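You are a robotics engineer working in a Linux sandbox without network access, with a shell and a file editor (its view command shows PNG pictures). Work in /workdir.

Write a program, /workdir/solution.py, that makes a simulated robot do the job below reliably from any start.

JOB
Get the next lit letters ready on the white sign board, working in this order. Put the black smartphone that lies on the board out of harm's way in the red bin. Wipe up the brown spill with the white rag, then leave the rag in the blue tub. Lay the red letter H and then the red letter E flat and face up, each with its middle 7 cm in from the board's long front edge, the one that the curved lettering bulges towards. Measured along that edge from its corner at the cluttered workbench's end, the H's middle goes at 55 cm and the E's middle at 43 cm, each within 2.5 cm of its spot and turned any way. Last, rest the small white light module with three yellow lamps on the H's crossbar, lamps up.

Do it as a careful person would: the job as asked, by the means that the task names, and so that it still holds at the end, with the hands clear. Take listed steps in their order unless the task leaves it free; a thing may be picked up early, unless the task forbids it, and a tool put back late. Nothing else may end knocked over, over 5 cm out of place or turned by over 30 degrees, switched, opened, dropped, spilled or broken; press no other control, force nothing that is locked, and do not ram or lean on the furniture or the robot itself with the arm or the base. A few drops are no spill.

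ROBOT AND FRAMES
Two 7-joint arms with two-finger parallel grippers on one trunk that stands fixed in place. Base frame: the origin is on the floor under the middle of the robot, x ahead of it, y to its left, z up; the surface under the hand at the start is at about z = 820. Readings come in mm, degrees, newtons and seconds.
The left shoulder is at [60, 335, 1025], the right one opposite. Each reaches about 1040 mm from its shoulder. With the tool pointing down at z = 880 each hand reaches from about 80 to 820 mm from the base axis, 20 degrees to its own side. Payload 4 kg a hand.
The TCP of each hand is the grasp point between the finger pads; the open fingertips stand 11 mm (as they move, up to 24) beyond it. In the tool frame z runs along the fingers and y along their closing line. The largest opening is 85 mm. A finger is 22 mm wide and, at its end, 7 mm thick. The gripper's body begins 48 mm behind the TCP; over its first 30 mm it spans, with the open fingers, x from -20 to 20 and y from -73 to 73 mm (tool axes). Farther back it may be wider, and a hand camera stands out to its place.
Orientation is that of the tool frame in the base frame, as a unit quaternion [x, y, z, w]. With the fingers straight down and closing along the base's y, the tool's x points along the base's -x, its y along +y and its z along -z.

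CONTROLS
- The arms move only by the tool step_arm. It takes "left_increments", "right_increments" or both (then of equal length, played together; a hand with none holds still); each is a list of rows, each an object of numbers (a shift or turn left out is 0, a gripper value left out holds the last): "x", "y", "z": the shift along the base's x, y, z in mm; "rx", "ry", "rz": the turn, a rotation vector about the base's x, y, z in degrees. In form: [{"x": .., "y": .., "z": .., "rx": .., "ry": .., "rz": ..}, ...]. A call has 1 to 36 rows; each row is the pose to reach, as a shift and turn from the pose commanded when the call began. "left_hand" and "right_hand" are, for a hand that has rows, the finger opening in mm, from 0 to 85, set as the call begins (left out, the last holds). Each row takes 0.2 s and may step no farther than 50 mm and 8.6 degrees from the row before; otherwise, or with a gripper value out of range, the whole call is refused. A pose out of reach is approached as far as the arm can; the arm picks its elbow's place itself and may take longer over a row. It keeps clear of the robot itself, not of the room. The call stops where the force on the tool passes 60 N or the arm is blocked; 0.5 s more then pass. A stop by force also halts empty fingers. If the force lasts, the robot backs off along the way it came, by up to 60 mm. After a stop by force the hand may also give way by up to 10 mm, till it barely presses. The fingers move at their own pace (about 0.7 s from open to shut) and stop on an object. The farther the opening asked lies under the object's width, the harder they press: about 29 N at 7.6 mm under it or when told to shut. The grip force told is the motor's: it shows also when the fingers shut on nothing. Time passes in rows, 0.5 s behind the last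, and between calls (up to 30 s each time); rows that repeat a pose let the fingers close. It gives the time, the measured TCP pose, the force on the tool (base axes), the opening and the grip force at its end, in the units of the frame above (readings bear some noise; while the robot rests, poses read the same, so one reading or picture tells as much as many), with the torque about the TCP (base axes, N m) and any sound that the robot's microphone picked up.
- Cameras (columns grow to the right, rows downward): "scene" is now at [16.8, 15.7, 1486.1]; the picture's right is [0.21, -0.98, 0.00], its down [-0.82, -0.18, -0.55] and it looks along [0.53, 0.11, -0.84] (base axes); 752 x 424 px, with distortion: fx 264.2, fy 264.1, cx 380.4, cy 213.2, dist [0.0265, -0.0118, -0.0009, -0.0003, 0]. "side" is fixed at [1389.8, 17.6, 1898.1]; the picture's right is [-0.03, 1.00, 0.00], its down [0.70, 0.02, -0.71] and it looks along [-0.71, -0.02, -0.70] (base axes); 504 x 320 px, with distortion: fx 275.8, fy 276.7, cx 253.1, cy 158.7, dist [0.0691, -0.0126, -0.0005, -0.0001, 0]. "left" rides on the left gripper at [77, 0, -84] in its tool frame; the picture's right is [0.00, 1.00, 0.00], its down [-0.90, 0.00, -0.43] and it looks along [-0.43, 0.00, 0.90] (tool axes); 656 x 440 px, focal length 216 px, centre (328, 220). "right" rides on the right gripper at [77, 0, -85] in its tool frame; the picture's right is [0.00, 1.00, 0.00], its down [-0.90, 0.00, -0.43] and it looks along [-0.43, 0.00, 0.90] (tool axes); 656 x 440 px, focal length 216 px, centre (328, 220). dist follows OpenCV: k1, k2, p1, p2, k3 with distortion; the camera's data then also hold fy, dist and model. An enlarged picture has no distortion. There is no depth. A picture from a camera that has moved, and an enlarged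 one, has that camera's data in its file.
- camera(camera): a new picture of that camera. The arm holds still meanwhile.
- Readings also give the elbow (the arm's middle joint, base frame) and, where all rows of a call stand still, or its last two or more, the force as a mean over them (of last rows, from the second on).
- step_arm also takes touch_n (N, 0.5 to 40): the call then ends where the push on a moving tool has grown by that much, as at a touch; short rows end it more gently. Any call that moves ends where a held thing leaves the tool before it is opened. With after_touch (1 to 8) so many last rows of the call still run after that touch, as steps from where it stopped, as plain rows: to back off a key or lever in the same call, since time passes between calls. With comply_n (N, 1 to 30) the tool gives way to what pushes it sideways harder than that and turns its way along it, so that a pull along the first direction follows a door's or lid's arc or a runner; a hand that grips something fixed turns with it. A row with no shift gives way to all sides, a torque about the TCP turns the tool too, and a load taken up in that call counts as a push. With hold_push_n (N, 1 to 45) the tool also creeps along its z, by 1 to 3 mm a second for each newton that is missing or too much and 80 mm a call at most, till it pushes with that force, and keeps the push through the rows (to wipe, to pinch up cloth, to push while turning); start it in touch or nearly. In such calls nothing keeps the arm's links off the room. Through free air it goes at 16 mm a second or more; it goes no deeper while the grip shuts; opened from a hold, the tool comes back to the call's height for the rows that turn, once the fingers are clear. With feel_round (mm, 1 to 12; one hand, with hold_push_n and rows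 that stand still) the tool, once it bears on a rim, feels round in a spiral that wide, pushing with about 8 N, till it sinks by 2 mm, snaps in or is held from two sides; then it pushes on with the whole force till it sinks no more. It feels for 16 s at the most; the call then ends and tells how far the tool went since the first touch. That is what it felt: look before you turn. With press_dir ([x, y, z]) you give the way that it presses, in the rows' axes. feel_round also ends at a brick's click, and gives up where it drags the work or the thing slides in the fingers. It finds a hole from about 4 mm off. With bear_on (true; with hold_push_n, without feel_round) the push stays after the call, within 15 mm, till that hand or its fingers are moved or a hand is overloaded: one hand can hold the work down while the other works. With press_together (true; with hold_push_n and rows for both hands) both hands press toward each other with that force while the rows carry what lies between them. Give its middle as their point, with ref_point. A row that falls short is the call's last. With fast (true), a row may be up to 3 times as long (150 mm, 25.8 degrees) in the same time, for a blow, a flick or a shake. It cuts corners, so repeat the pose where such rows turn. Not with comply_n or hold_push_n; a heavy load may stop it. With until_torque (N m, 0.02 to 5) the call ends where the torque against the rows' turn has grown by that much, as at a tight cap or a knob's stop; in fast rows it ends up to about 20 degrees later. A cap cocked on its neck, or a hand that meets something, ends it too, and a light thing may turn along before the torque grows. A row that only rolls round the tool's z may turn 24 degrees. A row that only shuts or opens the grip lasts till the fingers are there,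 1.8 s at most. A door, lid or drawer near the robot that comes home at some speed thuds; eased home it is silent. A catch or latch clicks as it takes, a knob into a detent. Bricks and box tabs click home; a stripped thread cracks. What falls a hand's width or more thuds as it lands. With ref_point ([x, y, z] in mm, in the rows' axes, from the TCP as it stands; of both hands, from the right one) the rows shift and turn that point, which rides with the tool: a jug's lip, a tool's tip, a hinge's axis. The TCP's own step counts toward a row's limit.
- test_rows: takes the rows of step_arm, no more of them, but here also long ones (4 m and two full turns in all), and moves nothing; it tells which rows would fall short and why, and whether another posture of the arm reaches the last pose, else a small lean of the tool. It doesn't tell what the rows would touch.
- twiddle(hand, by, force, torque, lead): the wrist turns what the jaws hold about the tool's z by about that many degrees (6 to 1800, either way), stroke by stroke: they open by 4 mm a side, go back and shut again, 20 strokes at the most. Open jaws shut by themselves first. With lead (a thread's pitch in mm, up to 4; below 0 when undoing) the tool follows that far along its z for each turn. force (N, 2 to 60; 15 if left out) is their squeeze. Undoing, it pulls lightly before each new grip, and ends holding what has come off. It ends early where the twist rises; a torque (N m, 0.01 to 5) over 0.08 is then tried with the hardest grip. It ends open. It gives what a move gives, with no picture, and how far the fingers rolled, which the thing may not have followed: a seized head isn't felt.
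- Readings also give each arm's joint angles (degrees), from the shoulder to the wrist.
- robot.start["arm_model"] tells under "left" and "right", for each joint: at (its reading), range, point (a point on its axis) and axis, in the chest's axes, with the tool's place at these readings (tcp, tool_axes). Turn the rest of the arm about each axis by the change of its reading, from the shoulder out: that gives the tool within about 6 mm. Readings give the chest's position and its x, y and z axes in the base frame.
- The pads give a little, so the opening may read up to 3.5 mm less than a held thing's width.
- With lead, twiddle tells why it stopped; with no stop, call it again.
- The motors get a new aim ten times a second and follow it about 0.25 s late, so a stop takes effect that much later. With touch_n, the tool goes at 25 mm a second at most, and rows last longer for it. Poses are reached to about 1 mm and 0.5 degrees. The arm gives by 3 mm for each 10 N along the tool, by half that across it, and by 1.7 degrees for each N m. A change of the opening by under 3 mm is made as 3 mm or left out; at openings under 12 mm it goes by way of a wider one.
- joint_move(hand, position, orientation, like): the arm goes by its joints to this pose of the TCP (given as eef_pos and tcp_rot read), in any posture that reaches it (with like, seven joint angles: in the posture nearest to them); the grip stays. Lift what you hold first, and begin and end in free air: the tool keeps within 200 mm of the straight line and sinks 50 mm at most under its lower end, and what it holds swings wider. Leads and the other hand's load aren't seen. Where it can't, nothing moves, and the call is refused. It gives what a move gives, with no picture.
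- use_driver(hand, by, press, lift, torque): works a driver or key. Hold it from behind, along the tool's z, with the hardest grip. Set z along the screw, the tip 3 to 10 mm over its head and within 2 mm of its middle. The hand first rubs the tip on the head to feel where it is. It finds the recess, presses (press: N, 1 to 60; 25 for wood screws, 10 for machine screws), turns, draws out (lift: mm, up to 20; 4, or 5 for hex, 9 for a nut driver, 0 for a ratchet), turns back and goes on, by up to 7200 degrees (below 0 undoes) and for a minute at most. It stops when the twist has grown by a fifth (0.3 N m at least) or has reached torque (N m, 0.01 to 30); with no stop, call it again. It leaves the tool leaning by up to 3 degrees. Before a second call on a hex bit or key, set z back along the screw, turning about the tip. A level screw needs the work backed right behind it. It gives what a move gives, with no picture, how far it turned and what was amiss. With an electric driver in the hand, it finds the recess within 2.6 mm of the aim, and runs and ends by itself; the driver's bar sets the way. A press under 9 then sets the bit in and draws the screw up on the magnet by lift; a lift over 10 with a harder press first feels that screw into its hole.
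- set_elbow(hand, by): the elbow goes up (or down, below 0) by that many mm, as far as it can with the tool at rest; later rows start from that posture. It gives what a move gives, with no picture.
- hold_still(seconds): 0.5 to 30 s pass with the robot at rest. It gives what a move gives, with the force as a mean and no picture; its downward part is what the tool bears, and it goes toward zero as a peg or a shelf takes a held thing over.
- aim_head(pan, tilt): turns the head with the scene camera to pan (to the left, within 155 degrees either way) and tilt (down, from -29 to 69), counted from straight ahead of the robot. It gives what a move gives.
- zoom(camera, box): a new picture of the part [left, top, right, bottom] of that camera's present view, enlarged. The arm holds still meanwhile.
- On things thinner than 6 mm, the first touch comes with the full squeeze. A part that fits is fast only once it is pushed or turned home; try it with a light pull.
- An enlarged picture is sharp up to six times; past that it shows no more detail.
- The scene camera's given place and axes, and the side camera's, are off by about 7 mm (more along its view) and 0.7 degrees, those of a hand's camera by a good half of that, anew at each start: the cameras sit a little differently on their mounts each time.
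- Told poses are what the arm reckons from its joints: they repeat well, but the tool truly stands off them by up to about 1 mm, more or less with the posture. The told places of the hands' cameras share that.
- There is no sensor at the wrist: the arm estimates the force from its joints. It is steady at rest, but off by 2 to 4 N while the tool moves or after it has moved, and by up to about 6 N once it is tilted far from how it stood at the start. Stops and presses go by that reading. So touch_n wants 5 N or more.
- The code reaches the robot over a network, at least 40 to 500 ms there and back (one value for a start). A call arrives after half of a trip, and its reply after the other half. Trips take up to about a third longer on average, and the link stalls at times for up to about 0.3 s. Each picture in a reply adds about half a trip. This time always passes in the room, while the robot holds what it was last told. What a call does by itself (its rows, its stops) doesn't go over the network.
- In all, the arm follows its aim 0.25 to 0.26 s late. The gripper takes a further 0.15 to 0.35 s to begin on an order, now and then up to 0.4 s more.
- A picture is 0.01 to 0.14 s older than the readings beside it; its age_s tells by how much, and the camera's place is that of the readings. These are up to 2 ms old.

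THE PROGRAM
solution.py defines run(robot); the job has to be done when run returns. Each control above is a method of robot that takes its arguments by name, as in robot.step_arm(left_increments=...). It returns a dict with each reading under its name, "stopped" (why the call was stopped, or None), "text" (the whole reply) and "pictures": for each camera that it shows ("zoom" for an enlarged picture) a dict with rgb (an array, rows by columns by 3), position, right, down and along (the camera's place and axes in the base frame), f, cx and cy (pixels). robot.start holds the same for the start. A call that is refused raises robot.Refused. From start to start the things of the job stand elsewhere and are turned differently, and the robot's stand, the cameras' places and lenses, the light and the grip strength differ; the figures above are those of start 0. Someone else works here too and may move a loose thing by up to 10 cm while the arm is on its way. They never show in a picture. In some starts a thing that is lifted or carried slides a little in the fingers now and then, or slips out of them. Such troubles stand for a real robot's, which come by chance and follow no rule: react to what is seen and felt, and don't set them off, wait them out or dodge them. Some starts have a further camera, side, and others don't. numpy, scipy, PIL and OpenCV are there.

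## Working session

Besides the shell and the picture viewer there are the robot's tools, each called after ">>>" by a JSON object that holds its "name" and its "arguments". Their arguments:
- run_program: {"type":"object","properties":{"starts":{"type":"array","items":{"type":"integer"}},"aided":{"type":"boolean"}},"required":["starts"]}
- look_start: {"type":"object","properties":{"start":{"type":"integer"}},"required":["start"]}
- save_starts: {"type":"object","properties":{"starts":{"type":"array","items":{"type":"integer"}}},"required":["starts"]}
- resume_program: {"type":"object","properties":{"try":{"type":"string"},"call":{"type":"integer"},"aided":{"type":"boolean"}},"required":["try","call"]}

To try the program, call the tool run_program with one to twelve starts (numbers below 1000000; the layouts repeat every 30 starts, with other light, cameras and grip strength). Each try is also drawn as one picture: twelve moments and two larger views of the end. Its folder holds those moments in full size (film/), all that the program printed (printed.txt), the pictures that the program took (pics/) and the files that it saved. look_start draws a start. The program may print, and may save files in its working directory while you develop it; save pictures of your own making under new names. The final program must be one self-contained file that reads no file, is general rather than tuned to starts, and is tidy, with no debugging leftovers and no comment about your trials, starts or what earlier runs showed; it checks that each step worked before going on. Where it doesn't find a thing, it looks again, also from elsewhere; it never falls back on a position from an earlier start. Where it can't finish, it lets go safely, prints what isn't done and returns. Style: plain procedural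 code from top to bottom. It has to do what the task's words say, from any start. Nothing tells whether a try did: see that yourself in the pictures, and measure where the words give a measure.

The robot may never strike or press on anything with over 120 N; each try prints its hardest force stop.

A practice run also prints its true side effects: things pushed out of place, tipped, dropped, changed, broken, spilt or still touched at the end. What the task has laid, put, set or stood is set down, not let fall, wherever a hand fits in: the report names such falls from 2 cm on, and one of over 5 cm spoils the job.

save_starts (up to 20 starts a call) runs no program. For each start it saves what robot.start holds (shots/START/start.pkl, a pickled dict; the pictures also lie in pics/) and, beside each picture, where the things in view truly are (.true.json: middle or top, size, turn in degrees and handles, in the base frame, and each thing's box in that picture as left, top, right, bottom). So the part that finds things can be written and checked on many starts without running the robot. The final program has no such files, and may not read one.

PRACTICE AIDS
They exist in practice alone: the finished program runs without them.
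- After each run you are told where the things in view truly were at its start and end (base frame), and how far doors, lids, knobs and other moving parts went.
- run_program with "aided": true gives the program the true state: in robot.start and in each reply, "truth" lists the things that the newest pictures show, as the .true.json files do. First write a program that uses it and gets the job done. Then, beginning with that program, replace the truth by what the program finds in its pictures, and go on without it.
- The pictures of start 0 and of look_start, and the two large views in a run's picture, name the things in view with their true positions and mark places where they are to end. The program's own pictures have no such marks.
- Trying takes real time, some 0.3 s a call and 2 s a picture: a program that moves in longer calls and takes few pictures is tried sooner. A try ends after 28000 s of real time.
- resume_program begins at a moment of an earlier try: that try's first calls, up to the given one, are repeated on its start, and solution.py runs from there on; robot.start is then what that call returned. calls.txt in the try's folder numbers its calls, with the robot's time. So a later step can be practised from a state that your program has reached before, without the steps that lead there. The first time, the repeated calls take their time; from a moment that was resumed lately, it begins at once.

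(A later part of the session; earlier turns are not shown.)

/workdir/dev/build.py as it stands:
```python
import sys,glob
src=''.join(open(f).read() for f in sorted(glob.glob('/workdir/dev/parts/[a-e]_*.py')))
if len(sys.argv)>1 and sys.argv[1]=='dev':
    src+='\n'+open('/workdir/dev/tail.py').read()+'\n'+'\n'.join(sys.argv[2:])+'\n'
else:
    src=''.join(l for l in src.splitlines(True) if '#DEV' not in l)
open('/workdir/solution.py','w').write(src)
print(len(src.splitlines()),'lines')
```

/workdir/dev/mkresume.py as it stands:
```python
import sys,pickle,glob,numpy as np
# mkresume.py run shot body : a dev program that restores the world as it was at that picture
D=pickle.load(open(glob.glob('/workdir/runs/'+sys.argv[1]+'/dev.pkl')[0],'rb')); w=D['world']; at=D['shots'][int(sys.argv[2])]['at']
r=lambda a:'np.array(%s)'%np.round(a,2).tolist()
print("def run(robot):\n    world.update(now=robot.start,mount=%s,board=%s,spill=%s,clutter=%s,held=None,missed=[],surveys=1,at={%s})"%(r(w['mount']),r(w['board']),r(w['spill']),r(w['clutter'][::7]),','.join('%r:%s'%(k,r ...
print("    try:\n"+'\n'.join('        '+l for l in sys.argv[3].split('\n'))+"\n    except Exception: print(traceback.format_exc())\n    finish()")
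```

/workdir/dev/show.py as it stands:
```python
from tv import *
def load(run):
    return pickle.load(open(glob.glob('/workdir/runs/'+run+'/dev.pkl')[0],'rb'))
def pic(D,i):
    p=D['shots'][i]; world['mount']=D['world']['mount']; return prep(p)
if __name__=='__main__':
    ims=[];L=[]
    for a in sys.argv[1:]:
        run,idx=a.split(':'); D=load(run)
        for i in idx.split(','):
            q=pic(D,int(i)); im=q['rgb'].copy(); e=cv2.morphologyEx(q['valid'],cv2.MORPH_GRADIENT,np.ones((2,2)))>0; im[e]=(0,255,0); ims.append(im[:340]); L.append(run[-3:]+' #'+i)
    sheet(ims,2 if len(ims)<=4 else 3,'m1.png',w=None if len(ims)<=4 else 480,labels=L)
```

>>> {"name": "run_program", "arguments": {"starts": [397,382,369,377,376,381], "aided": true}}

```text
start 397: the program ran to its end; ended at 183 s after 104 calls; force stops 0; side effects: none; picture: runs/022_start397/film.png
truly, at the start (base frame, mm): black smartphone middle [623.0, 336.0, 825.0], turned -114.0 degrees; parts bin middle [639.0, 766.0, 884.0], turned 150.0 degrees; white rag middle [505.0, 148.0, 827.0], its own corners [[437.0, 143.0, 822.0], [458.0, 118.0, 821.0], [540.0, 91.0, 821.0], [508.0, 89.0, 827.0]], 52% lying open; blue plastic tub middle [678.0, 163.0, 843.0], turned 100.0 degrees; red letter h middle [241.0, 632.0, 825.0], turned -90.0 degrees; sign board top [590.0, 200.0, 820.0], turned -90.0 degrees; red letter e middle [224.0, 428.0, 825.0], turned -90.0 degrees; light module middle [412.0, 304.0, 822.0], turned 73.0 degrees; curled blue liner scrap middle [355.0, -119.0, 834.0], its own corners [[388.0, -192.0, 837.0], [385.0, -89.0, 829.0], [389.0, -87.0, 827.0], [388.0, -187.0, 837.0]], 66% lying open; self-adhesive light strip middle [484.0, -90.0,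 829.0], its own corners [[452.0, -95.0, 821.0], [831.0, 45.0, 823.0], [831.0, 45.0, 829.0], [451.0, -99.0, 821.0]], 98% lying open; blue backing liner middle [485.0, -90.0, 829.0], its own corners [[412.0, -79.0, 826.0], [830.0, 46.0, 823.0], [830.0, 46.0, 829.0], [411.0, -83.0, 822.0]], 99% lying open
truly, at the end (base frame, mm): black smartphone middle [640.0, 763.0, 830.0], turned -29.0 degrees; parts bin middle [640.0, 766.0, 884.0], turned 151.0 degrees; white rag middle [505.0, 148.0, 827.0], its own corners [[437.0, 143.0, 822.0], [458.0, 118.0, 821.0], [540.0, 91.0, 821.0], [508.0, 89.0, 827.0]], 52% lying open; blue plastic tub middle [678.0, 163.0, 843.0], turned 100.0 degrees; red letter h middle [248.0, 140.0, 825.0], turned -140.0 degrees; sign board top [590.0, 200.0, 820.0], turned -90.0 degrees; red letter e middle [248.0, 20.0, 825.0], turned -130.0 degrees; light module middle [249.0, 139.0, 832.0], turned 40.0 degrees; curled blue liner scrap middle [355.0, -119.0, 834.0], its own corners [[388.0, -192.0, 837.0], [385.0, -89.0, 829.0], [389.0, -87.0, 827.0], [388.0, -187.0, 837.0]], 66% lying open; self-adhesive light strip middle [484.0, -90.0, 829.0], its own corners [[452.0, -95.0, 821.0], [831.0, 45.0, 823.0], [831.0, 45.0, 829.0], [451.0, -99.0, 821.0]], 98% lying open; blue backing liner middle [485.0, -90.0, 829.0], its own corners [[412.0, -79.0, 826.0], [830.0, 46.0, 823.0], [830.0, 46.0, 829.0], [411.0, -83.0, 822.0]], 99% lying open
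truly, parts that move: black smartphone side button slides from 0 (shut) to 1 (open) mm: -0 at the start, -0 to -0 on the way, -0 at the end
The job is done.

start 382: the program ran to its end; ended at 266 s after 133 calls; force stops 0; side effects: none; picture: runs/022_start382/film.png
truly, at the start (base frame, mm): black smartphone middle [714.0, 441.0, 825.0], turned 108.0 degrees; parts bin middle [902.0, 791.0, 883.0], turned 140.0 degrees; white rag middle [555.0, 248.0, 827.0], its own corners [[487.0, 243.0, 822.0], [508.0, 218.0, 821.0], [590.0, 191.0, 821.0], [558.0, 189.0, 827.0]], 52% lying open; blue plastic tub middle [702.0, 256.0, 843.0], turned 82.0 degrees; red letter h middle [310.0, 711.0, 825.0], turned -90.0 degrees; sign board top [640.0, 300.0, 820.0], turned -90.0 degrees; red letter e middle [272.0, 474.0, 825.0], turned -90.0 degrees; light module middle [461.0, 394.0, 822.0], turned -27.0 degrees; curled blue liner scrap middle [405.0, -19.0, 834.0], its own corners [[438.0, -92.0, 837.0], [435.0, 11.0, 829.0], [439.0, 13.0, 827.0], [438.0, -87.0, 837.0]], 66% lying open; self-adhesive light strip middle [534.0, 10.0, 829.0], its own corners [[502.0, 5.0, 821.0], [881.0, 145.0, 823.0], [881.0, 145.0, 829.0], [501.0, 1.0, 821.0]], 98% lying open; blue backing liner middle [535.0, 10.0, 829.0], its own corners [[462.0, 21.0, 826.0], [880.0, 146.0, 823.0], [880.0, 146.0, 829.0], [461.0, 17.0, 822.0]], 99% lying open
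truly, at the end (base frame, mm): black smartphone middle [914.0, 763.0, 829.0], turned 130.0 degrees; parts bin middle [906.0, 757.0, 883.0], turned 129.0 degrees; white rag middle [555.0, 248.0, 827.0], its own corners [[487.0, 243.0, 822.0], [508.0, 218.0, 821.0], [590.0, 191.0, 821.0], [558.0, 189.0, 827.0]], 52% lying open; blue plastic tub middle [702.0, 256.0, 843.0], turned 82.0 degrees; red letter h middle [310.0, 711.0, 825.0], turned -90.0 degrees; sign board top [640.0, 300.0, 820.0], turned -90.0 degrees; red letter e middle [272.0, 474.0, 825.0], turned -90.0 degrees; light module middle [461.0, 394.0, 822.0], turned -27.0 degrees; silver foil pouch middle [956.0, 460.0, 823.0]
truly, parts that move: black smartphone side button slides from 0 (shut) to 1 (open) mm: -0 at the start, -0 to -0 on the way, -0 at the end
Trouble: the hand touched nothing on its way down.
Trouble: the hand touched nothing on its way down.
Not done: slide the bin back; wipe up the spill; leave the rag in the tub; lay the H; lay the E; rest the module on the H.

start 369: the program ran to its end; ended at 269 s after 133 calls; force stops 0; side effects: none; picture: runs/022_start369/film.png
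truly, at the start (base frame, mm): black smartphone middle [648.0, 576.0, 825.0], turned 102.0 degrees; parts bin middle [696.0, 845.0, 883.0], turned -22.0 degrees; white rag middle [505.0, 298.0, 827.0], its own corners [[437.0, 293.0, 822.0], [458.0, 268.0, 821.0], [540.0, 241.0, 821.0], [508.0, 239.0, 827.0]], 52% lying open; blue plastic tub middle [670.0, 290.0, 843.0], turned -90.0 degrees; red letter h middle [243.0, 647.0, 825.0], turned -90.0 degrees; sign board top [590.0, 350.0, 820.0], turned -90.0 degrees; red letter e middle [221.0, 414.0, 825.0], turned -90.0 degrees; light module middle [272.0, 548.0, 822.0], turned -29.0 degrees; blue backing liner middle [485.0, 60.0, 829.0], its own corners [[412.0, 71.0, 826.0], [830.0, 196.0, 823.0], [830.0, 196.0, 829.0], [411.0, 67.0, 822.0]], 99% lying open; self-adhesive light strip middle [484.0, 60.0, 829.0], its own corners [[452.0, 55.0, 821.0], [831.0, 195.0, 823.0], [831.0, 195.0, 829.0], [451.0, 50.0, 821.0]], 98% lying open; curled blue liner scrap middle [355.0, 31.0, 834.0], its own corners [[388.0, -42.0, 837.0], [385.0, 61.0, 829.0], [389.0, 63.0, 827.0], [388.0, -37.0, 837.0]], 66% lying open
truly, at the end (base frame, mm): black smartphone middle [692.0, 821.0, 829.0], turned 158.0 degrees; parts bin middle [697.0, 841.0, 883.0], turned -23.0 degrees; white rag middle [505.0, 298.0, 827.0], its own corners [[437.0, 293.0, 822.0], [458.0, 268.0, 821.0], [540.0, 241.0, 821.0], [508.0, 239.0, 827.0]], 52% lying open; blue plastic tub middle [670.0, 290.0, 843.0], turned -90.0 degrees; red letter h middle [251.0, 290.0, 826.0], turned -100.0 degrees; sign board top [590.0, 350.0, 820.0], turned -90.0 degrees; red letter e middle [251.0, 169.0, 825.0], turned -131.0 degrees; light module middle [251.0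, 291.0, 833.0], turned -100.0 degrees; curled blue liner scrap middle [355.0, 31.0, 834.0], its own corners [[388.0, -42.0, 837.0], [385.0, 61.0, 829.0], [389.0, 63.0, 827.0], [388.0, -37.0, 837.0]], 66% lying open; self-adhesive light strip middle [484.0, 60.0, 829.0], its own corners [[452.0, 55.0, 821.0], [831.0, 195.0, 823.0], [831.0, 195.0, 829.0], [451.0, 50.0, 821.0]], 98% lying open; blue backing liner middle [485.0, 60.0, 829.0], its own corners [[412.0, 71.0, 826.0], [830.0, 196.0, 823.0], [830.0, 196.0, 829.0], [411.0, 67.0, 822.0]], 99% lying open
truly, parts that move: black smartphone side button slides from 0 (shut) to 1 (open) mm: -0 at the start, -0 to -0 on the way, -0 at the end
Trouble: the phone is no longer in the fingers.
The job is done.

start 377: the program ran to its end; ended at 232 s after 120 calls; force stops 0; side effects: none; picture: runs/022_start377/film.png
truly, at the start (base frame, mm): black smartphone middle [474.0, 452.0, 825.0], turned 70.0 degrees; parts bin middle [801.0, 643.0, 883.0], turned -106.0 degrees; white rag middle [455.0, 98.0, 827.0], its own corners [[387.0, 93.0, 822.0], [408.0, 68.0, 821.0], [490.0, 41.0, 821.0], [458.0, 39.0, 827.0]], 52% lying open; blue plastic tub middle [620.0, 90.0, 843.0], turned -90.0 degrees; red letter h middle [249.0, 357.0, 826.0], turned -90.0 degrees; sign board top [540.0, 150.0, 820.0], turned -90.0 degrees; red letter e middle [199.0, 205.0, 826.0], turned -90.0 degrees; light module middle [298.0, 234.0, 822.0], turned -49.0 degrees; blue backing liner middle [435.0, -140.0, 829.0], its own corners [[362.0, -129.0, 826.0], [780.0, -4.0, 823.0], [780.0, -4.0, 829.0], [361.0, -133.0, 822.0]], 99% lying open; self-adhesive light strip middle [434.0, -140.0, 829.0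], its own corners [[402.0, -145.0, 821.0], [781.0, -5.0, 823.0], [781.0, -5.0, 829.0], [401.0, -150.0, 821.0]], 98% lying open; curled blue liner scrap middle [305.0, -169.0, 834.0], its own corners [[338.0, -242.0, 837.0], [335.0, -139.0, 829.0], [339.0, -137.0, 827.0], [338.0, -237.0, 837.0]], 66% lying open
truly, at the end (base frame, mm): black smartphone middle [783.0, 642.0, 829.0], turned 76.0 degrees; parts bin middle [799.0, 633.0, 883.0], turned -104.0 degrees; white rag middle [455.0, 98.0, 827.0], its own corners [[387.0, 93.0, 822.0], [408.0, 68.0, 821.0], [490.0, 41.0, 821.0], [458.0, 39.0, 827.0]], 52% lying open; blue plastic tub middle [620.0, 90.0, 843.0], turned -90.0 degrees; red letter h middle [200.0, 93.0, 825.0], turned -150.0 degrees; sign board top [540.0, 150.0, 820.0], turned -90.0 degrees; red letter e middle [199.0, -28.0, 825.0], turned -120.0 degrees; light module middle [199.0, 92.0, 832.0], turned 30.0 degrees; curled blue liner scrap middle [305.0, -169.0, 834.0], its own corners [[338.0, -242.0, 837.0], [335.0, -139.0, 829.0], [339.0, -137.0, 827.0], [338.0, -237.0, 837.0]], 66% lying open; self-adhesive light strip middle [434.0, -140.0, 829.0], its own corners [[402.0, -145.0, 821.0], [781.0, -5.0, 823.0], [781.0, -5.0, 829.0], [401.0, -150.0, 821.0]], 98% lying open; blue backing liner middle [435.0, -140.0, 829.0], its own corners [[362.0, -129.0, 826.0], [780.0, -4.0, 823.0], [780.0, -4.0, 829.0], [361.0, -133.0, 822.0]], 99% lying open
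truly, parts that move: black smartphone side button slides from 0 (shut) to 1 (open) mm: -0 at the start, -0 to -0 on the way, -0 at the end
The job is done.

start 376: the program ran to its end; ended at 200 s after 100 calls; force stops 0; side effects: none; picture: runs/022_start376/film.png
truly, at the start (base frame, mm): black smartphone middle [613.0, 315.0, 825.0], turned 102.0 degrees; parts bin middle [657.0, 695.0, 882.0], turned 96.0 degrees; white rag middle [505.0, 148.0, 827.0], its own corners [[437.0, 143.0, 822.0], [458.0, 118.0, 821.0], [540.0, 91.0, 821.0], [508.0, 89.0, 827.0]], 52% lying open; blue plastic tub middle [666.0, 154.0, 843.0], turned 98.0 degrees; red letter h middle [280.0, 567.0, 825.0], turned -90.0 degrees; sign board top [590.0, 200.0, 820.0], turned -90.0 degrees; red letter e middle [256.0, 306.0, 826.0], turned -90.0 degrees; light module middle [499.0, 462.0, 822.0], turned 142.0 degrees; curled blue liner scrap middle [355.0, -119.0, 834.0], its own corners [[388.0, -192.0, 837.0], [385.0, -89.0, 829.0], [389.0, -87.0, 827.0], [388.0, -187.0, 837.0]], 66% lying open; self-adhesive light strip middle [484.0, -90.0, 829.0], its own corners [[452.0, -95.0, 821.0], [831.0, 45.0, 823.0], [831.0, 45.0, 829.0], [451.0, -100.0, 821.0]], 98% lying open; blue backing liner middle [485.0, -90.0, 829.0], its own corners [[412.0, -79.0, 826.0], [830.0, 46.0, 823.0], [830.0, 46.0, 829.0], [411.0, -83.0, 822.0]], 99% lying open
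truly, at the end (base frame, mm): black smartphone middle [656.0, 692.0, 829.0], turned 96.0 degrees; parts bin middle [658.0, 694.0, 883.0], turned 96.0 degrees; white rag middle [505.0, 148.0, 827.0], its own corners [[437.0, 143.0, 822.0], [458.0, 118.0, 821.0], [540.0, 91.0, 821.0], [508.0, 89.0, 827.0]], 52% lying open; blue plastic tub middle [666.0, 154.0, 843.0], turned 98.0 degrees; red letter h middle [249.0, 138.0, 825.0], turned -140.0 degrees; sign board top [590.0, 200.0, 820.0], turned -90.0 degrees; red letter e middle [249.0, 19.0, 825.0], turned -130.0 degrees; light module middle [248.0, 137.0, 832.0], turned -139.0 degrees; curled blue liner scrap middle [355.0, -119.0, 834.0], its own corners [[388.0, -192.0, 837.0], [385.0, -89.0, 829.0], [389.0, -87.0, 827.0], [388.0, -187.0, 837.0]], 66% lying open; self-adhesive light strip middle [484.0, -90.0, 829.0], its own corners [[452.0, -95.0, 821.0], [831.0, 45.0, 823.0], [831.0, 45.0, 829.0], [451.0, -100.0, 821.0]], 98% lying open; blue backing liner middle [485.0, -90.0, 829.0], its own corners [[412.0, -79.0, 826.0], [830.0, 46.0, 823.0], [830.0, 46.0, 829.0], [411.0, -83.0, 822.0]], 99% lying open
truly, parts that move: black smartphone side button slides from 0 (shut) to 1 (open) mm: -0 at the start, -0 to -0 on the way, -0 at the end
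The job is done.

start 381: the program ran to its end; ended at 347 s after 253 calls; force stops 0; side effects: none; picture: runs/022_start381/film.png
truly, at the start (base frame, mm): black smartphone middle [704.0, 307.0, 825.0], turned 124.0 degrees; parts bin middle [818.0, 665.0, 883.0], turned 147.0 degrees; white rag middle [505.0, 148.0, 827.0], its own corners [[437.0, 143.0, 822.0], [458.0, 118.0, 821.0], [540.0, 91.0, 821.0], [508.0, 89.0, 827.0]], 52% lying open; blue plastic tub middle [670.0, 140.0, 843.0], turned -90.0 degrees; red letter h middle [295.0, 607.0, 825.0], turned -90.0 degrees; sign board top [590.0, 200.0, 820.0], turned -90.0 degrees; red letter e middle [253.0, 393.0, 825.0], turned -90.0 degrees; light module middle [493.0, 284.0, 822.0], turned -54.0 degrees; curled blue liner scrap middle [355.0, -119.0, 834.0], its own corners [[388.0, -192.0, 837.0], [385.0, -89.0, 829.0], [389.0, -87.0, 827.0], [388.0, -187.0, 837.0]], 66% lying open; self-adhesive light strip middle [484.0, -90.0, 829.0], its own corners [[452.0, -95.0, 821.0], [831.0, 45.0, 823.0], [831.0, 45.0, 829.0], [451.0, -100.0, 821.0]], 98% lying open; blue backing liner middle [485.0, -90.0, 829.0], its own corners [[412.0, -79.0, 826.0], [830.0, 46.0, 823.0], [830.0, 46.0, 829.0], [411.0, -83.0, 822.0]], 99% lying open
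truly, at the end (base frame, mm): black smartphone middle [830.0, 651.0, 829.0], turned 144.0 degrees; parts bin middle [823.0, 649.0, 883.0], turned 144.0 degrees; white rag middle [505.0, 148.0, 827.0], its own corners [[437.0, 143.0, 822.0], [458.0, 118.0, 821.0], [540.0, 91.0, 821.0], [508.0, 89.0, 827.0]], 52% lying open; blue plastic tub middle [670.0, 140.0, 843.0], turned -90.0 degrees; red letter h middle [248.0, 139.0, 825.0], turned -140.0 degrees; sign board top [590.0, 200.0, 820.0], turned -90.0 degrees; red letter e middle [249.0, 19.0, 825.0], turned -130.0 degrees; light module middle [252.0, 132.0, 832.0], turned 40.0 degrees; curled blue liner scrap middle [355.0, -119.0, 834.0], its own corners [[388.0, -192.0, 837.0], [385.0, -89.0, 829.0], [389.0, -87.0, 827.0], [388.0, -187.0, 837.0]], 66% lying open; self-adhesive light strip middle [484.0, -90.0, 829.0], its own corners [[452.0, -95.0, 821.0], [831.0, 45.0, 823.0], [831.0, 45.0, 829.0], [451.0, -100.0, 821.0]], 98% lying open; blue backing liner middle [485.0, -90.0, 829.0], its own corners [[412.0, -79.0, 826.0], [830.0, 46.0, 823.0], [830.0, 46.0, 829.0], [411.0, -83.0, 822.0]], 99% lying open
truly, parts that move: black smartphone side button slides from 0 (shut) to 1 (open) mm: -0 at the start, -0 to -0 on the way, -0 at the end
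Trouble: the module is no longer in the fingers.
Trouble: the hand finds no way to the module.
Trouble: the hand finds no way to the module.
Trouble: the hand finds no way to the module.
Trouble: the hand finds no way to the module.
Trouble: the hand finds no way to the module.
Not done: rest the module on the H.
```

```bash
cd /workdir; sed -n '11,200p' runs/022_start382/log.txt | cut -c1-150; echo; sed -n '/rest the module/,$p' runs/022_start381/log.txt | head -32 | cut -c1-150; sed -n '/put the phone/,/slide the bin/p' runs/022_start369/log.txt | cut -c1-150
```

```text
== put the phone in the bin t=33
  #7 bin [898 789 410] moved 3 [0.96, 0.96, 0.96] err -4.3 -2.1 -0.5
  floor covered 0.0
bin Grip(x=-70, y=72, z=103, yaw=0, width=4, opening=30, drawback=1.75, pitch=35) [789. 772. 949. 410.  35.   0.] [713. 689. 410.]
  opening 3.2
  #8 bin [713 689 409] moved 0 [0.98, 0.98, 0.98] err -2.9 -1.1 0.4
  #9 phone [712 441 198] moved 3 [0.93, 0.93, 0.93] err -2.1 -0.5 0.4
  moved? phone [-61.2  -2.7  -0.9] 0.18 0.88
  #11 phone [637 436 198] moved 75 [0.9, 0.9, 0.9] err -1.7 -0.9 -0.6
  #12 phone [637 437 198] moved 1 [0.91, 0.91, 0.91] err -2.3 -0.4 -0.6
  moved? phone [ 0.2  0.  -0.2] 0.9 0.9
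Trouble: the hand touched nothing on its way down.
  #14 bin [713 690 409] moved 1 [0.98, 0.98, 0.98] err -3.1 -0.5 0.1
  floor covered 0.0
  #15 phone [637 437 198] moved 0 [0.91, 0.91, 0.91] err -2.1 -0.4 -0.6
  moved? phone [ 0.   0.  -0.3] 0.89 0.9
Trouble: the hand touched nothing on its way down.
  #17 bin [713 689  49] moved 0 [0.98, 0.98, 0.98] err -3.1 -0.7 0.2
  floor covered 0.0
  #18 phone [636 437 198] moved 0 [0.92, 0.92, 0.92] err -2.6 -0.4 -0.6
  moved? phone [ 0.2  0.  -0.2] 0.9 0.9
phone (-3, 0, 0, 180, 74, 85, 0, 0) level -2.6
  moved? phone [0.  0.  0.3] 0.88 0.88
  opening 74.0
  moved? bin [-0.3 -2.4 -0.3] 0.84 0.9
in bin [-0.1 -0.8  5.3 -0.1  0.2  0. ] [720. 695. 840.  49.   6.  -2.]
  narrowed 66.4
  #22 bin [711 689 409] moved 2 [0.85, 0.85, 0.85] err -2.7 -1.5 0.2
  floor covered 0.33
== slide the bin back t=143
  #23 bin [711 689 409] moved 0 [0.85, 0.85, 0.85] err -2.7 -1.3 0.2
bin Grip(x=-70, y=72, z=103, yaw=0, width=4, opening=30, drawback=1.75, pitch=35) [602. 672. 949. 409.  35.   0.] [898. 789. 410.]
  opening 3.2
  #24 bin [899 754 400] moved 35 [0.84, 0.84, 0.84] err -4.5 -2.0 0.0
  #25 bin [901 754 400] moved 1 [0.83, 0.83, 0.83] err -3.4 -2.0 0.0
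bin Grip(x=-70, y=72, z=103, yaw=0, width=4, opening=30, drawback=1.75, pitch=35) [790. 755. 949. 400.  35.   0.] [898. 789. 410.]
  opening 3.2
  #26 bin [902 755 400] moved 34 [0.84, 0.84, 0.84] err -4.4 -2.4 -0.5
  #27 bin [903 755 399] moved 1 [0.83, 0.83, 0.83] err -3.4 -2.2 -0.6
bin Grip(x=-70, y=72, z=103, yaw=0, width=4, opening=30, drawback=1.75, pitch=35) [792. 757. 949. 399.  35.   0.] [898. 789. 410.]
  opening 3.2
  #28 bin [902 755 399] moved 34 [0.84, 0.84, 0.84] err -4.4 -2.1 -0.1
  #29 bin [903 756 399] moved 1 [0.83, 0.83, 0.83] err -3.1 -1.3 -0.1
bin Grip(x=-70, y=72, z=103, yaw=0, width=4, opening=30, drawback=1.75, pitch=35) [792. 759. 949. 399.  35.   0.] [898. 789. 410.]
  opening 3.2
  #30 bin [900 755 400] moved 34 [0.83, 0.83, 0.83] err -5.2 -1.4 -0.5
  #31 bin [901 755 400] moved 1 [0.83, 0.83, 0.83] err -4.0 -1.1 -0.3
bin Grip(x=-70, y=72, z=103, yaw=0, width=4, opening=30, drawback=1.75, pitch=35) [791. 757. 949. 400.  35.   0.] [898. 789. 410.]
  opening 3.2
  #32 bin [901 755 399] moved 34 [0.84, 0.84, 0.84] err -5.0 -2.4 0.1
  #33 bin [902 755 399] moved 1 [0.83, 0.83, 0.83] err -4.0 -1.6 0.1
bin Grip(x=-70, y=72, z=103, yaw=0, width=4, opening=30, drawback=1.75, pitch=35) [792. 759. 949. 399.  35.   0.] [898. 789. 410.]
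  opening 3.2
  #34 bin [901 755 400] moved 34 [0.84, 0.84, 0.84] err -4.6 -2.3 0.5
Not done: slide the bin back; wipe up the spill; leave the rag in the tub; lay the H; lay the E; rest the module on the H.
end t=266

== rest the module on the H t=180
  #26 H [248 140 130] moved 1 [0.9, 0.59, 0.35] err 0.2 1.2 0.3
  #27 E [249  20 320] moved 0 [0.93, 0.55, 0.37] err 0.5 1.0 0.0
  #28 module [493 284 126] moved 0 [0.81, 0.28, 0.27] err 0.2 0.1 0.2
  #28 H UNSEEN  [0.0, 0.0] 
  #29 module [494 284 126] moved 1 [0.78, 0.27, 0.27] err 0.7 0.1 0.2
  moved? module [-0.2  0.   0. ] 0.8 0.81
module (0, 0, 0, 180, 15, 36, 0, 0) level 0.1
  moved? module [0.  0.2 0. ] 0.81 0.81
  opening 14.7
  moved? H [ 0.  -1.6 -0.6] 0.87 0.89
Trouble: the module is no longer in the fingers.
  #33 H [247 140 130] moved 1 [0.77, 0.59, 0.35] err -0.6 1.2 0.0
  #34 E [249  20 320] moved 0 [0.93, 0.41, 0.39] err 0.5 1.0 0.0
  #35 module UNSEEN  [] 
  #36 module UNSEEN  [0.0, 0.0] 
  #37 module UNSEEN  [0.0] 
  #44 module [253 133  41] moved 285 [0.48, 0.42, 0.15] err 0.8 0.5 0.6
  #45 module [253 133  41] moved 0 [0.84, 0.28, 0.28] err 0.5 0.6 0.6
  #45 H [248 140 130] moved 1 [0.76, 0.56, 0.35] err -0.0 0.7 0.0
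  #46 module [252 133  40] moved 0 [0.84, 0.28, 0.28] err 0.4 0.7 0.0
  #47 module [253 133  41] moved 0 [0.84, 0.28, 0.28] err 0.8 0.8 0.6
  #48 module [253 132  41] moved 0 [0.84, 0.28, 0.28] err 0.5 0.4 0.6
  #49 module [252 133  41] moved 0 [0.84, 0.28, 0.28] err 0.4 0.7 0.6
  #50 module [253 133  41] moved 0 [0.84, 0.57, 0.28] err 0.8 0.6 0.6
  #51 module [253 133  41] moved 0 [0.84, 0.29, 0.28] err 0.7 0.7 0.6
  #52 module [253 133  41] moved 0 [0.84, 0.28, 0.28] err 0.8 0.8 0.6
  #53 module [253 133  41] moved 0 [0.83, 0.57, 0.28] err 0.7 0.6 0.6
Trouble: the hand finds no way to the module.
  #54 H [248 140 130] moved 0 [0.78, 0.59, 0.35] err -0.3 0.7 0.0
  #55 E [249  20 320] moved 0 [0.93, 0.42, 0.39] err 0.2 1.0 0.0
  #56 module [253 133  41] moved 0 [0.84, 0.29, 0.28] err 0.6 0.7 0.6
== put the phone in the bin t=37
  #7 bin [697 846 248] moved 3 [0.99, 0.99, 0.0] err 0.6 0.6 0.1
  floor covered 0.0
bin Grip(x=70, y=-72, z=103, yaw=180, width=4, opening=30, drawback=1.75, pitch=10) [602. 804. 949. 428.  10.   0.] [650. 808. 248.]
  opening 3.1
  #8 bin [649 806 608] moved 3 [0.99, 0.99, 0.99] err 0.8 0.8 -0.5
  #9 phone [650 578 192] moved 1 [0.93, 0.93, 0.07] err 1.8 1.5 0.2
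  moved? phone [0.4 0.  0.3] 0.91 0.91
phone (-3, 0, 0, 180, 74, 85, 0, 0) level 0.6
  moved? phone [0.4 0.6 0.9] 0.87 0.88
  opening 74.1
Trouble: the phone is no longer in the fingers.
  #12 bin [649 806 608] moved 0 [0.99, 0.99, 0.99] err 0.6 0.6 -0.5
  floor covered 0.0
  #13 phone [651 576 192] moved 2 [0.94, 0.94, 0.09] err 2.1 1.8 -0.4
  moved? phone [0.6 0.4 0.6] 0.91 0.91
phone (-3, 0, 0, 180, 74, 85, 0, 0) level 0.5
  moved? phone [0.2 1.  0.2] 0.87 0.88
  opening 74.1
  moved? bin [0.  1.2 0. ] 0.99 0.98
in bin [-0.4 -0.5  5.7  0.2 -0.4  0. ] [644. 789. 839.  68.   3.  -2.]
  narrowed 66.3
  #17 bin [649 803 248] moved 2 [0.87, 0.86, 0.86] err 0.4 0.3 -0.3
  floor covered 0.34
== slide the bin back t=137
```

```bash
cd /workdir; sed -n 17,48p runs/022_start382/calls.txt | tr '\n' ';'; echo; grep -n camera runs/022_start381/calls.txt | sed -n '30,35p'; cd dev; python3 show.py '022*381:31,32,33,45'
```

```text
17 46.7 s step_arm;18 46.8 s camera;19 52.6 s step_arm;20 55.4 s step_arm;21 56.8 s step_arm;22 64.5 s step_arm;23 65.9 s step_arm;24 67.7 s step_arm;25 70.2 s step_arm;26 70.3 s camera;27 75.2 s step_arm;28 75.3 s camera;29 76.9 s step_arm;30 77.0 s camera;31 78.7 s step_arm;32 78.8 s camera;33 80.2 s step_arm;34 80.3 s camera;35 81.8 s step_arm;36 81.9 s camera;37 82.8 s step_arm;38 85.3 s step_arm;39 86.1 s step_arm;40 88.9 s step_arm;41 91.7 s step_arm;42 91.8 s camera;43 96.6 s step_arm;44 96.7 s camera;45 98.2 s step_arm;46 98.3 s camera;47 99.1 s step_arm;48 101.5 s step_arm;
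97:97 191.4 s camera
99:99 192.9 s camera
103:103 197.6 s camera
106:106 202.9 s camera
113:113 214.9 s camera
115:115 217.4 s camera
```

View /workdir/dev/m1.png

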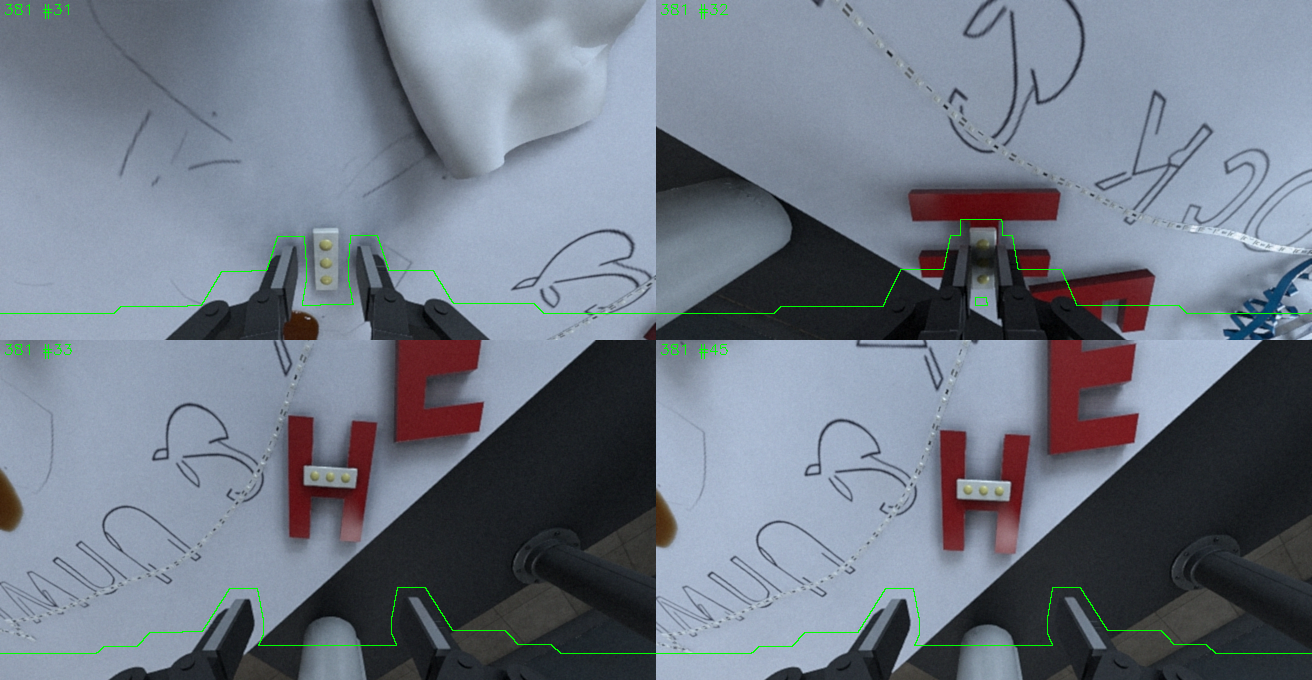

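```bash
cd /workdir/dev; python3 build.py dev "$(python3 mkresume.py 022*382 12 'show=lambda w:builtins.print(w,np.round(tool_pose()[2],1),world["now"]["left_opening"],world["now"]["left_contact_force"],world["now"]["stopped"])
show("start"); p0=tool_pose()
for k in range(3):
    q=p0.copy(); q[2]=831-14
    r=travel(robot,q,step=4.5,touch_n=7); show("touch")
    world["now"]=robot.hold_still(seconds=1); show("rest")
    for i in range(3):
        travel(robot,raised(tool_pose(),1.5)); show("up")
    travel(robot,p0); show("top")')"
```

```text
1248 lines
```

>>> {"name": "resume_program", "arguments": {"try": "022_start382", "call": 37}}

```text
start 382: the program ran to its end; ended at 105 s after 18 calls; force stops 0; side effects: parts bin was pushed out of place; picture: runs/023_start382/film.png
truly, at the start (base frame, mm): black smartphone middle [714.0, 441.0, 825.0], turned 108.0 degrees; parts bin middle [902.0, 791.0, 883.0], turned 140.0 degrees; white rag middle [555.0, 248.0, 827.0], its own corners [[487.0, 243.0, 822.0], [508.0, 218.0, 821.0], [590.0, 191.0, 821.0], [558.0, 189.0, 827.0]], 52% lying open; blue plastic tub middle [702.0, 256.0, 843.0], turned 82.0 degrees; red letter h middle [310.0, 711.0, 825.0], turned -90.0 degrees; sign board top [640.0, 300.0, 820.0], turned -90.0 degrees; red letter e middle [272.0, 474.0, 825.0], turned -90.0 degrees; light module middle [461.0, 394.0, 822.0], turned -27.0 degrees; curled blue liner scrap middle [405.0, -19.0, 834.0], its own corners [[438.0, -92.0, 837.0], [435.0, 11.0, 829.0], [439.0, 13.0, 827.0], [438.0, -87.0, 837.0]], 66% lying open; self-adhesive light strip middle [534.0, 10.0, 829.0], its own corners [[502.0, 5.0, 821.0], [881.0, 145.0, 823.0], [881.0, 145.0, 829.0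], [501.0, 1.0, 821.0]], 98% lying open; blue backing liner middle [535.0, 10.0, 829.0], its own corners [[462.0, 21.0, 826.0], [880.0, 146.0, 823.0], [880.0, 146.0, 829.0], [461.0, 17.0, 822.0]], 99% lying open
truly, at the end (base frame, mm): black smartphone middle [639.0, 437.0, 825.0], turned 109.0 degrees; parts bin middle [716.0, 690.0, 883.0], turned 139.0 degrees; white rag middle [555.0, 248.0, 827.0], its own corners [[487.0, 243.0, 822.0], [508.0, 218.0, 821.0], [590.0, 191.0, 821.0], [558.0, 189.0, 827.0]], 52% lying open; blue plastic tub middle [702.0, 256.0, 843.0], turned 82.0 degrees; red letter h middle [310.0, 711.0, 825.0], turned -90.0 degrees; sign board top [640.0, 300.0, 820.0], turned -90.0 degrees; red letter e middle [272.0, 474.0, 825.0], turned -90.0 degrees; light module middle [461.0, 394.0, 822.0], turned -27.0 degrees; silver foil pouch middle [956.0, 460.0, 823.0]; light strip reel middle [909.0, 101.0, 826.0], turned -90.0 degrees; self-adhesive light strip middle [534.0, 10.0, 829.0], its own corners [[502.0, 5.0, 821.0], [881.0, 145.0, 823.0], [881.0, 145.0, 829.0], [501.0, 1.0, 821.0]], 98% lying open; blue backing liner middle [535.0, 10.0, 829.0], its own corners [[462.0, 21.0, 826.0], [880.0, 146.0, 823.0], [880.0, 146.0, 829.0], [461.0, 17.0, 822.0]], 99% lying open
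start 865.5 85.1 [0.5, -0.4, -0.8] None
touch 828.5 85.1 [-0.9, 0.4, 0.6] stopped in row 11 (left hand): the force on the tool changed by as much as was asked; the commanded pose now lies on the row's line, as far along as the tool got
rest 828.5 85.1 [-0.6, 0.0, -0.1] None
up 829.4 85.1 [0.3, -0.1, -1.0] None
up 831.0 85.1 [0.6, -0.4, -0.9] None
up 832.5 85.1 [0.3, -0.2, -1.4] None
top 865.6 85.1 [1.6, -0.5, -0.3] None
touch 828.6 85.1 [1.3, -0.2, -0.7] stopped in row 11 (left hand): the force on the tool changed by as much as was asked; the commanded pose now lies on the row's line, as far along as the tool got
rest 828.6 85.1 [1.5, -0.4, -1.3] None
up 829.5 85.1 [1.1, -0.1, -1.9] None
up 831.2 85.1 [1.1, 0.4, -2.4] None
up 832.7 85.1 [1.1, 0.4, -2.3] None
top 865.2 85.1 [1.3, 0.4, -1.5] None
touch 828.2 85.1 [1.1, 0.8, -0.6] stopped in row 11 (left hand): the force on the tool changed by as much as was asked; the commanded pose now lies on the row's line, as far along as the tool got
rest 828.2 85.1 [1.5, 0.5, -1.3] None
up 829.2 85.1 [1.9, 1.1, -2.0] None
up 830.9 85.1 [1.9, 0.9, -2.2] None
up 833.0 85.1 [2.6, 1.0, -1.5] None
top 865.6 85.1 [-0.2, 0.1, -1.5] None
```

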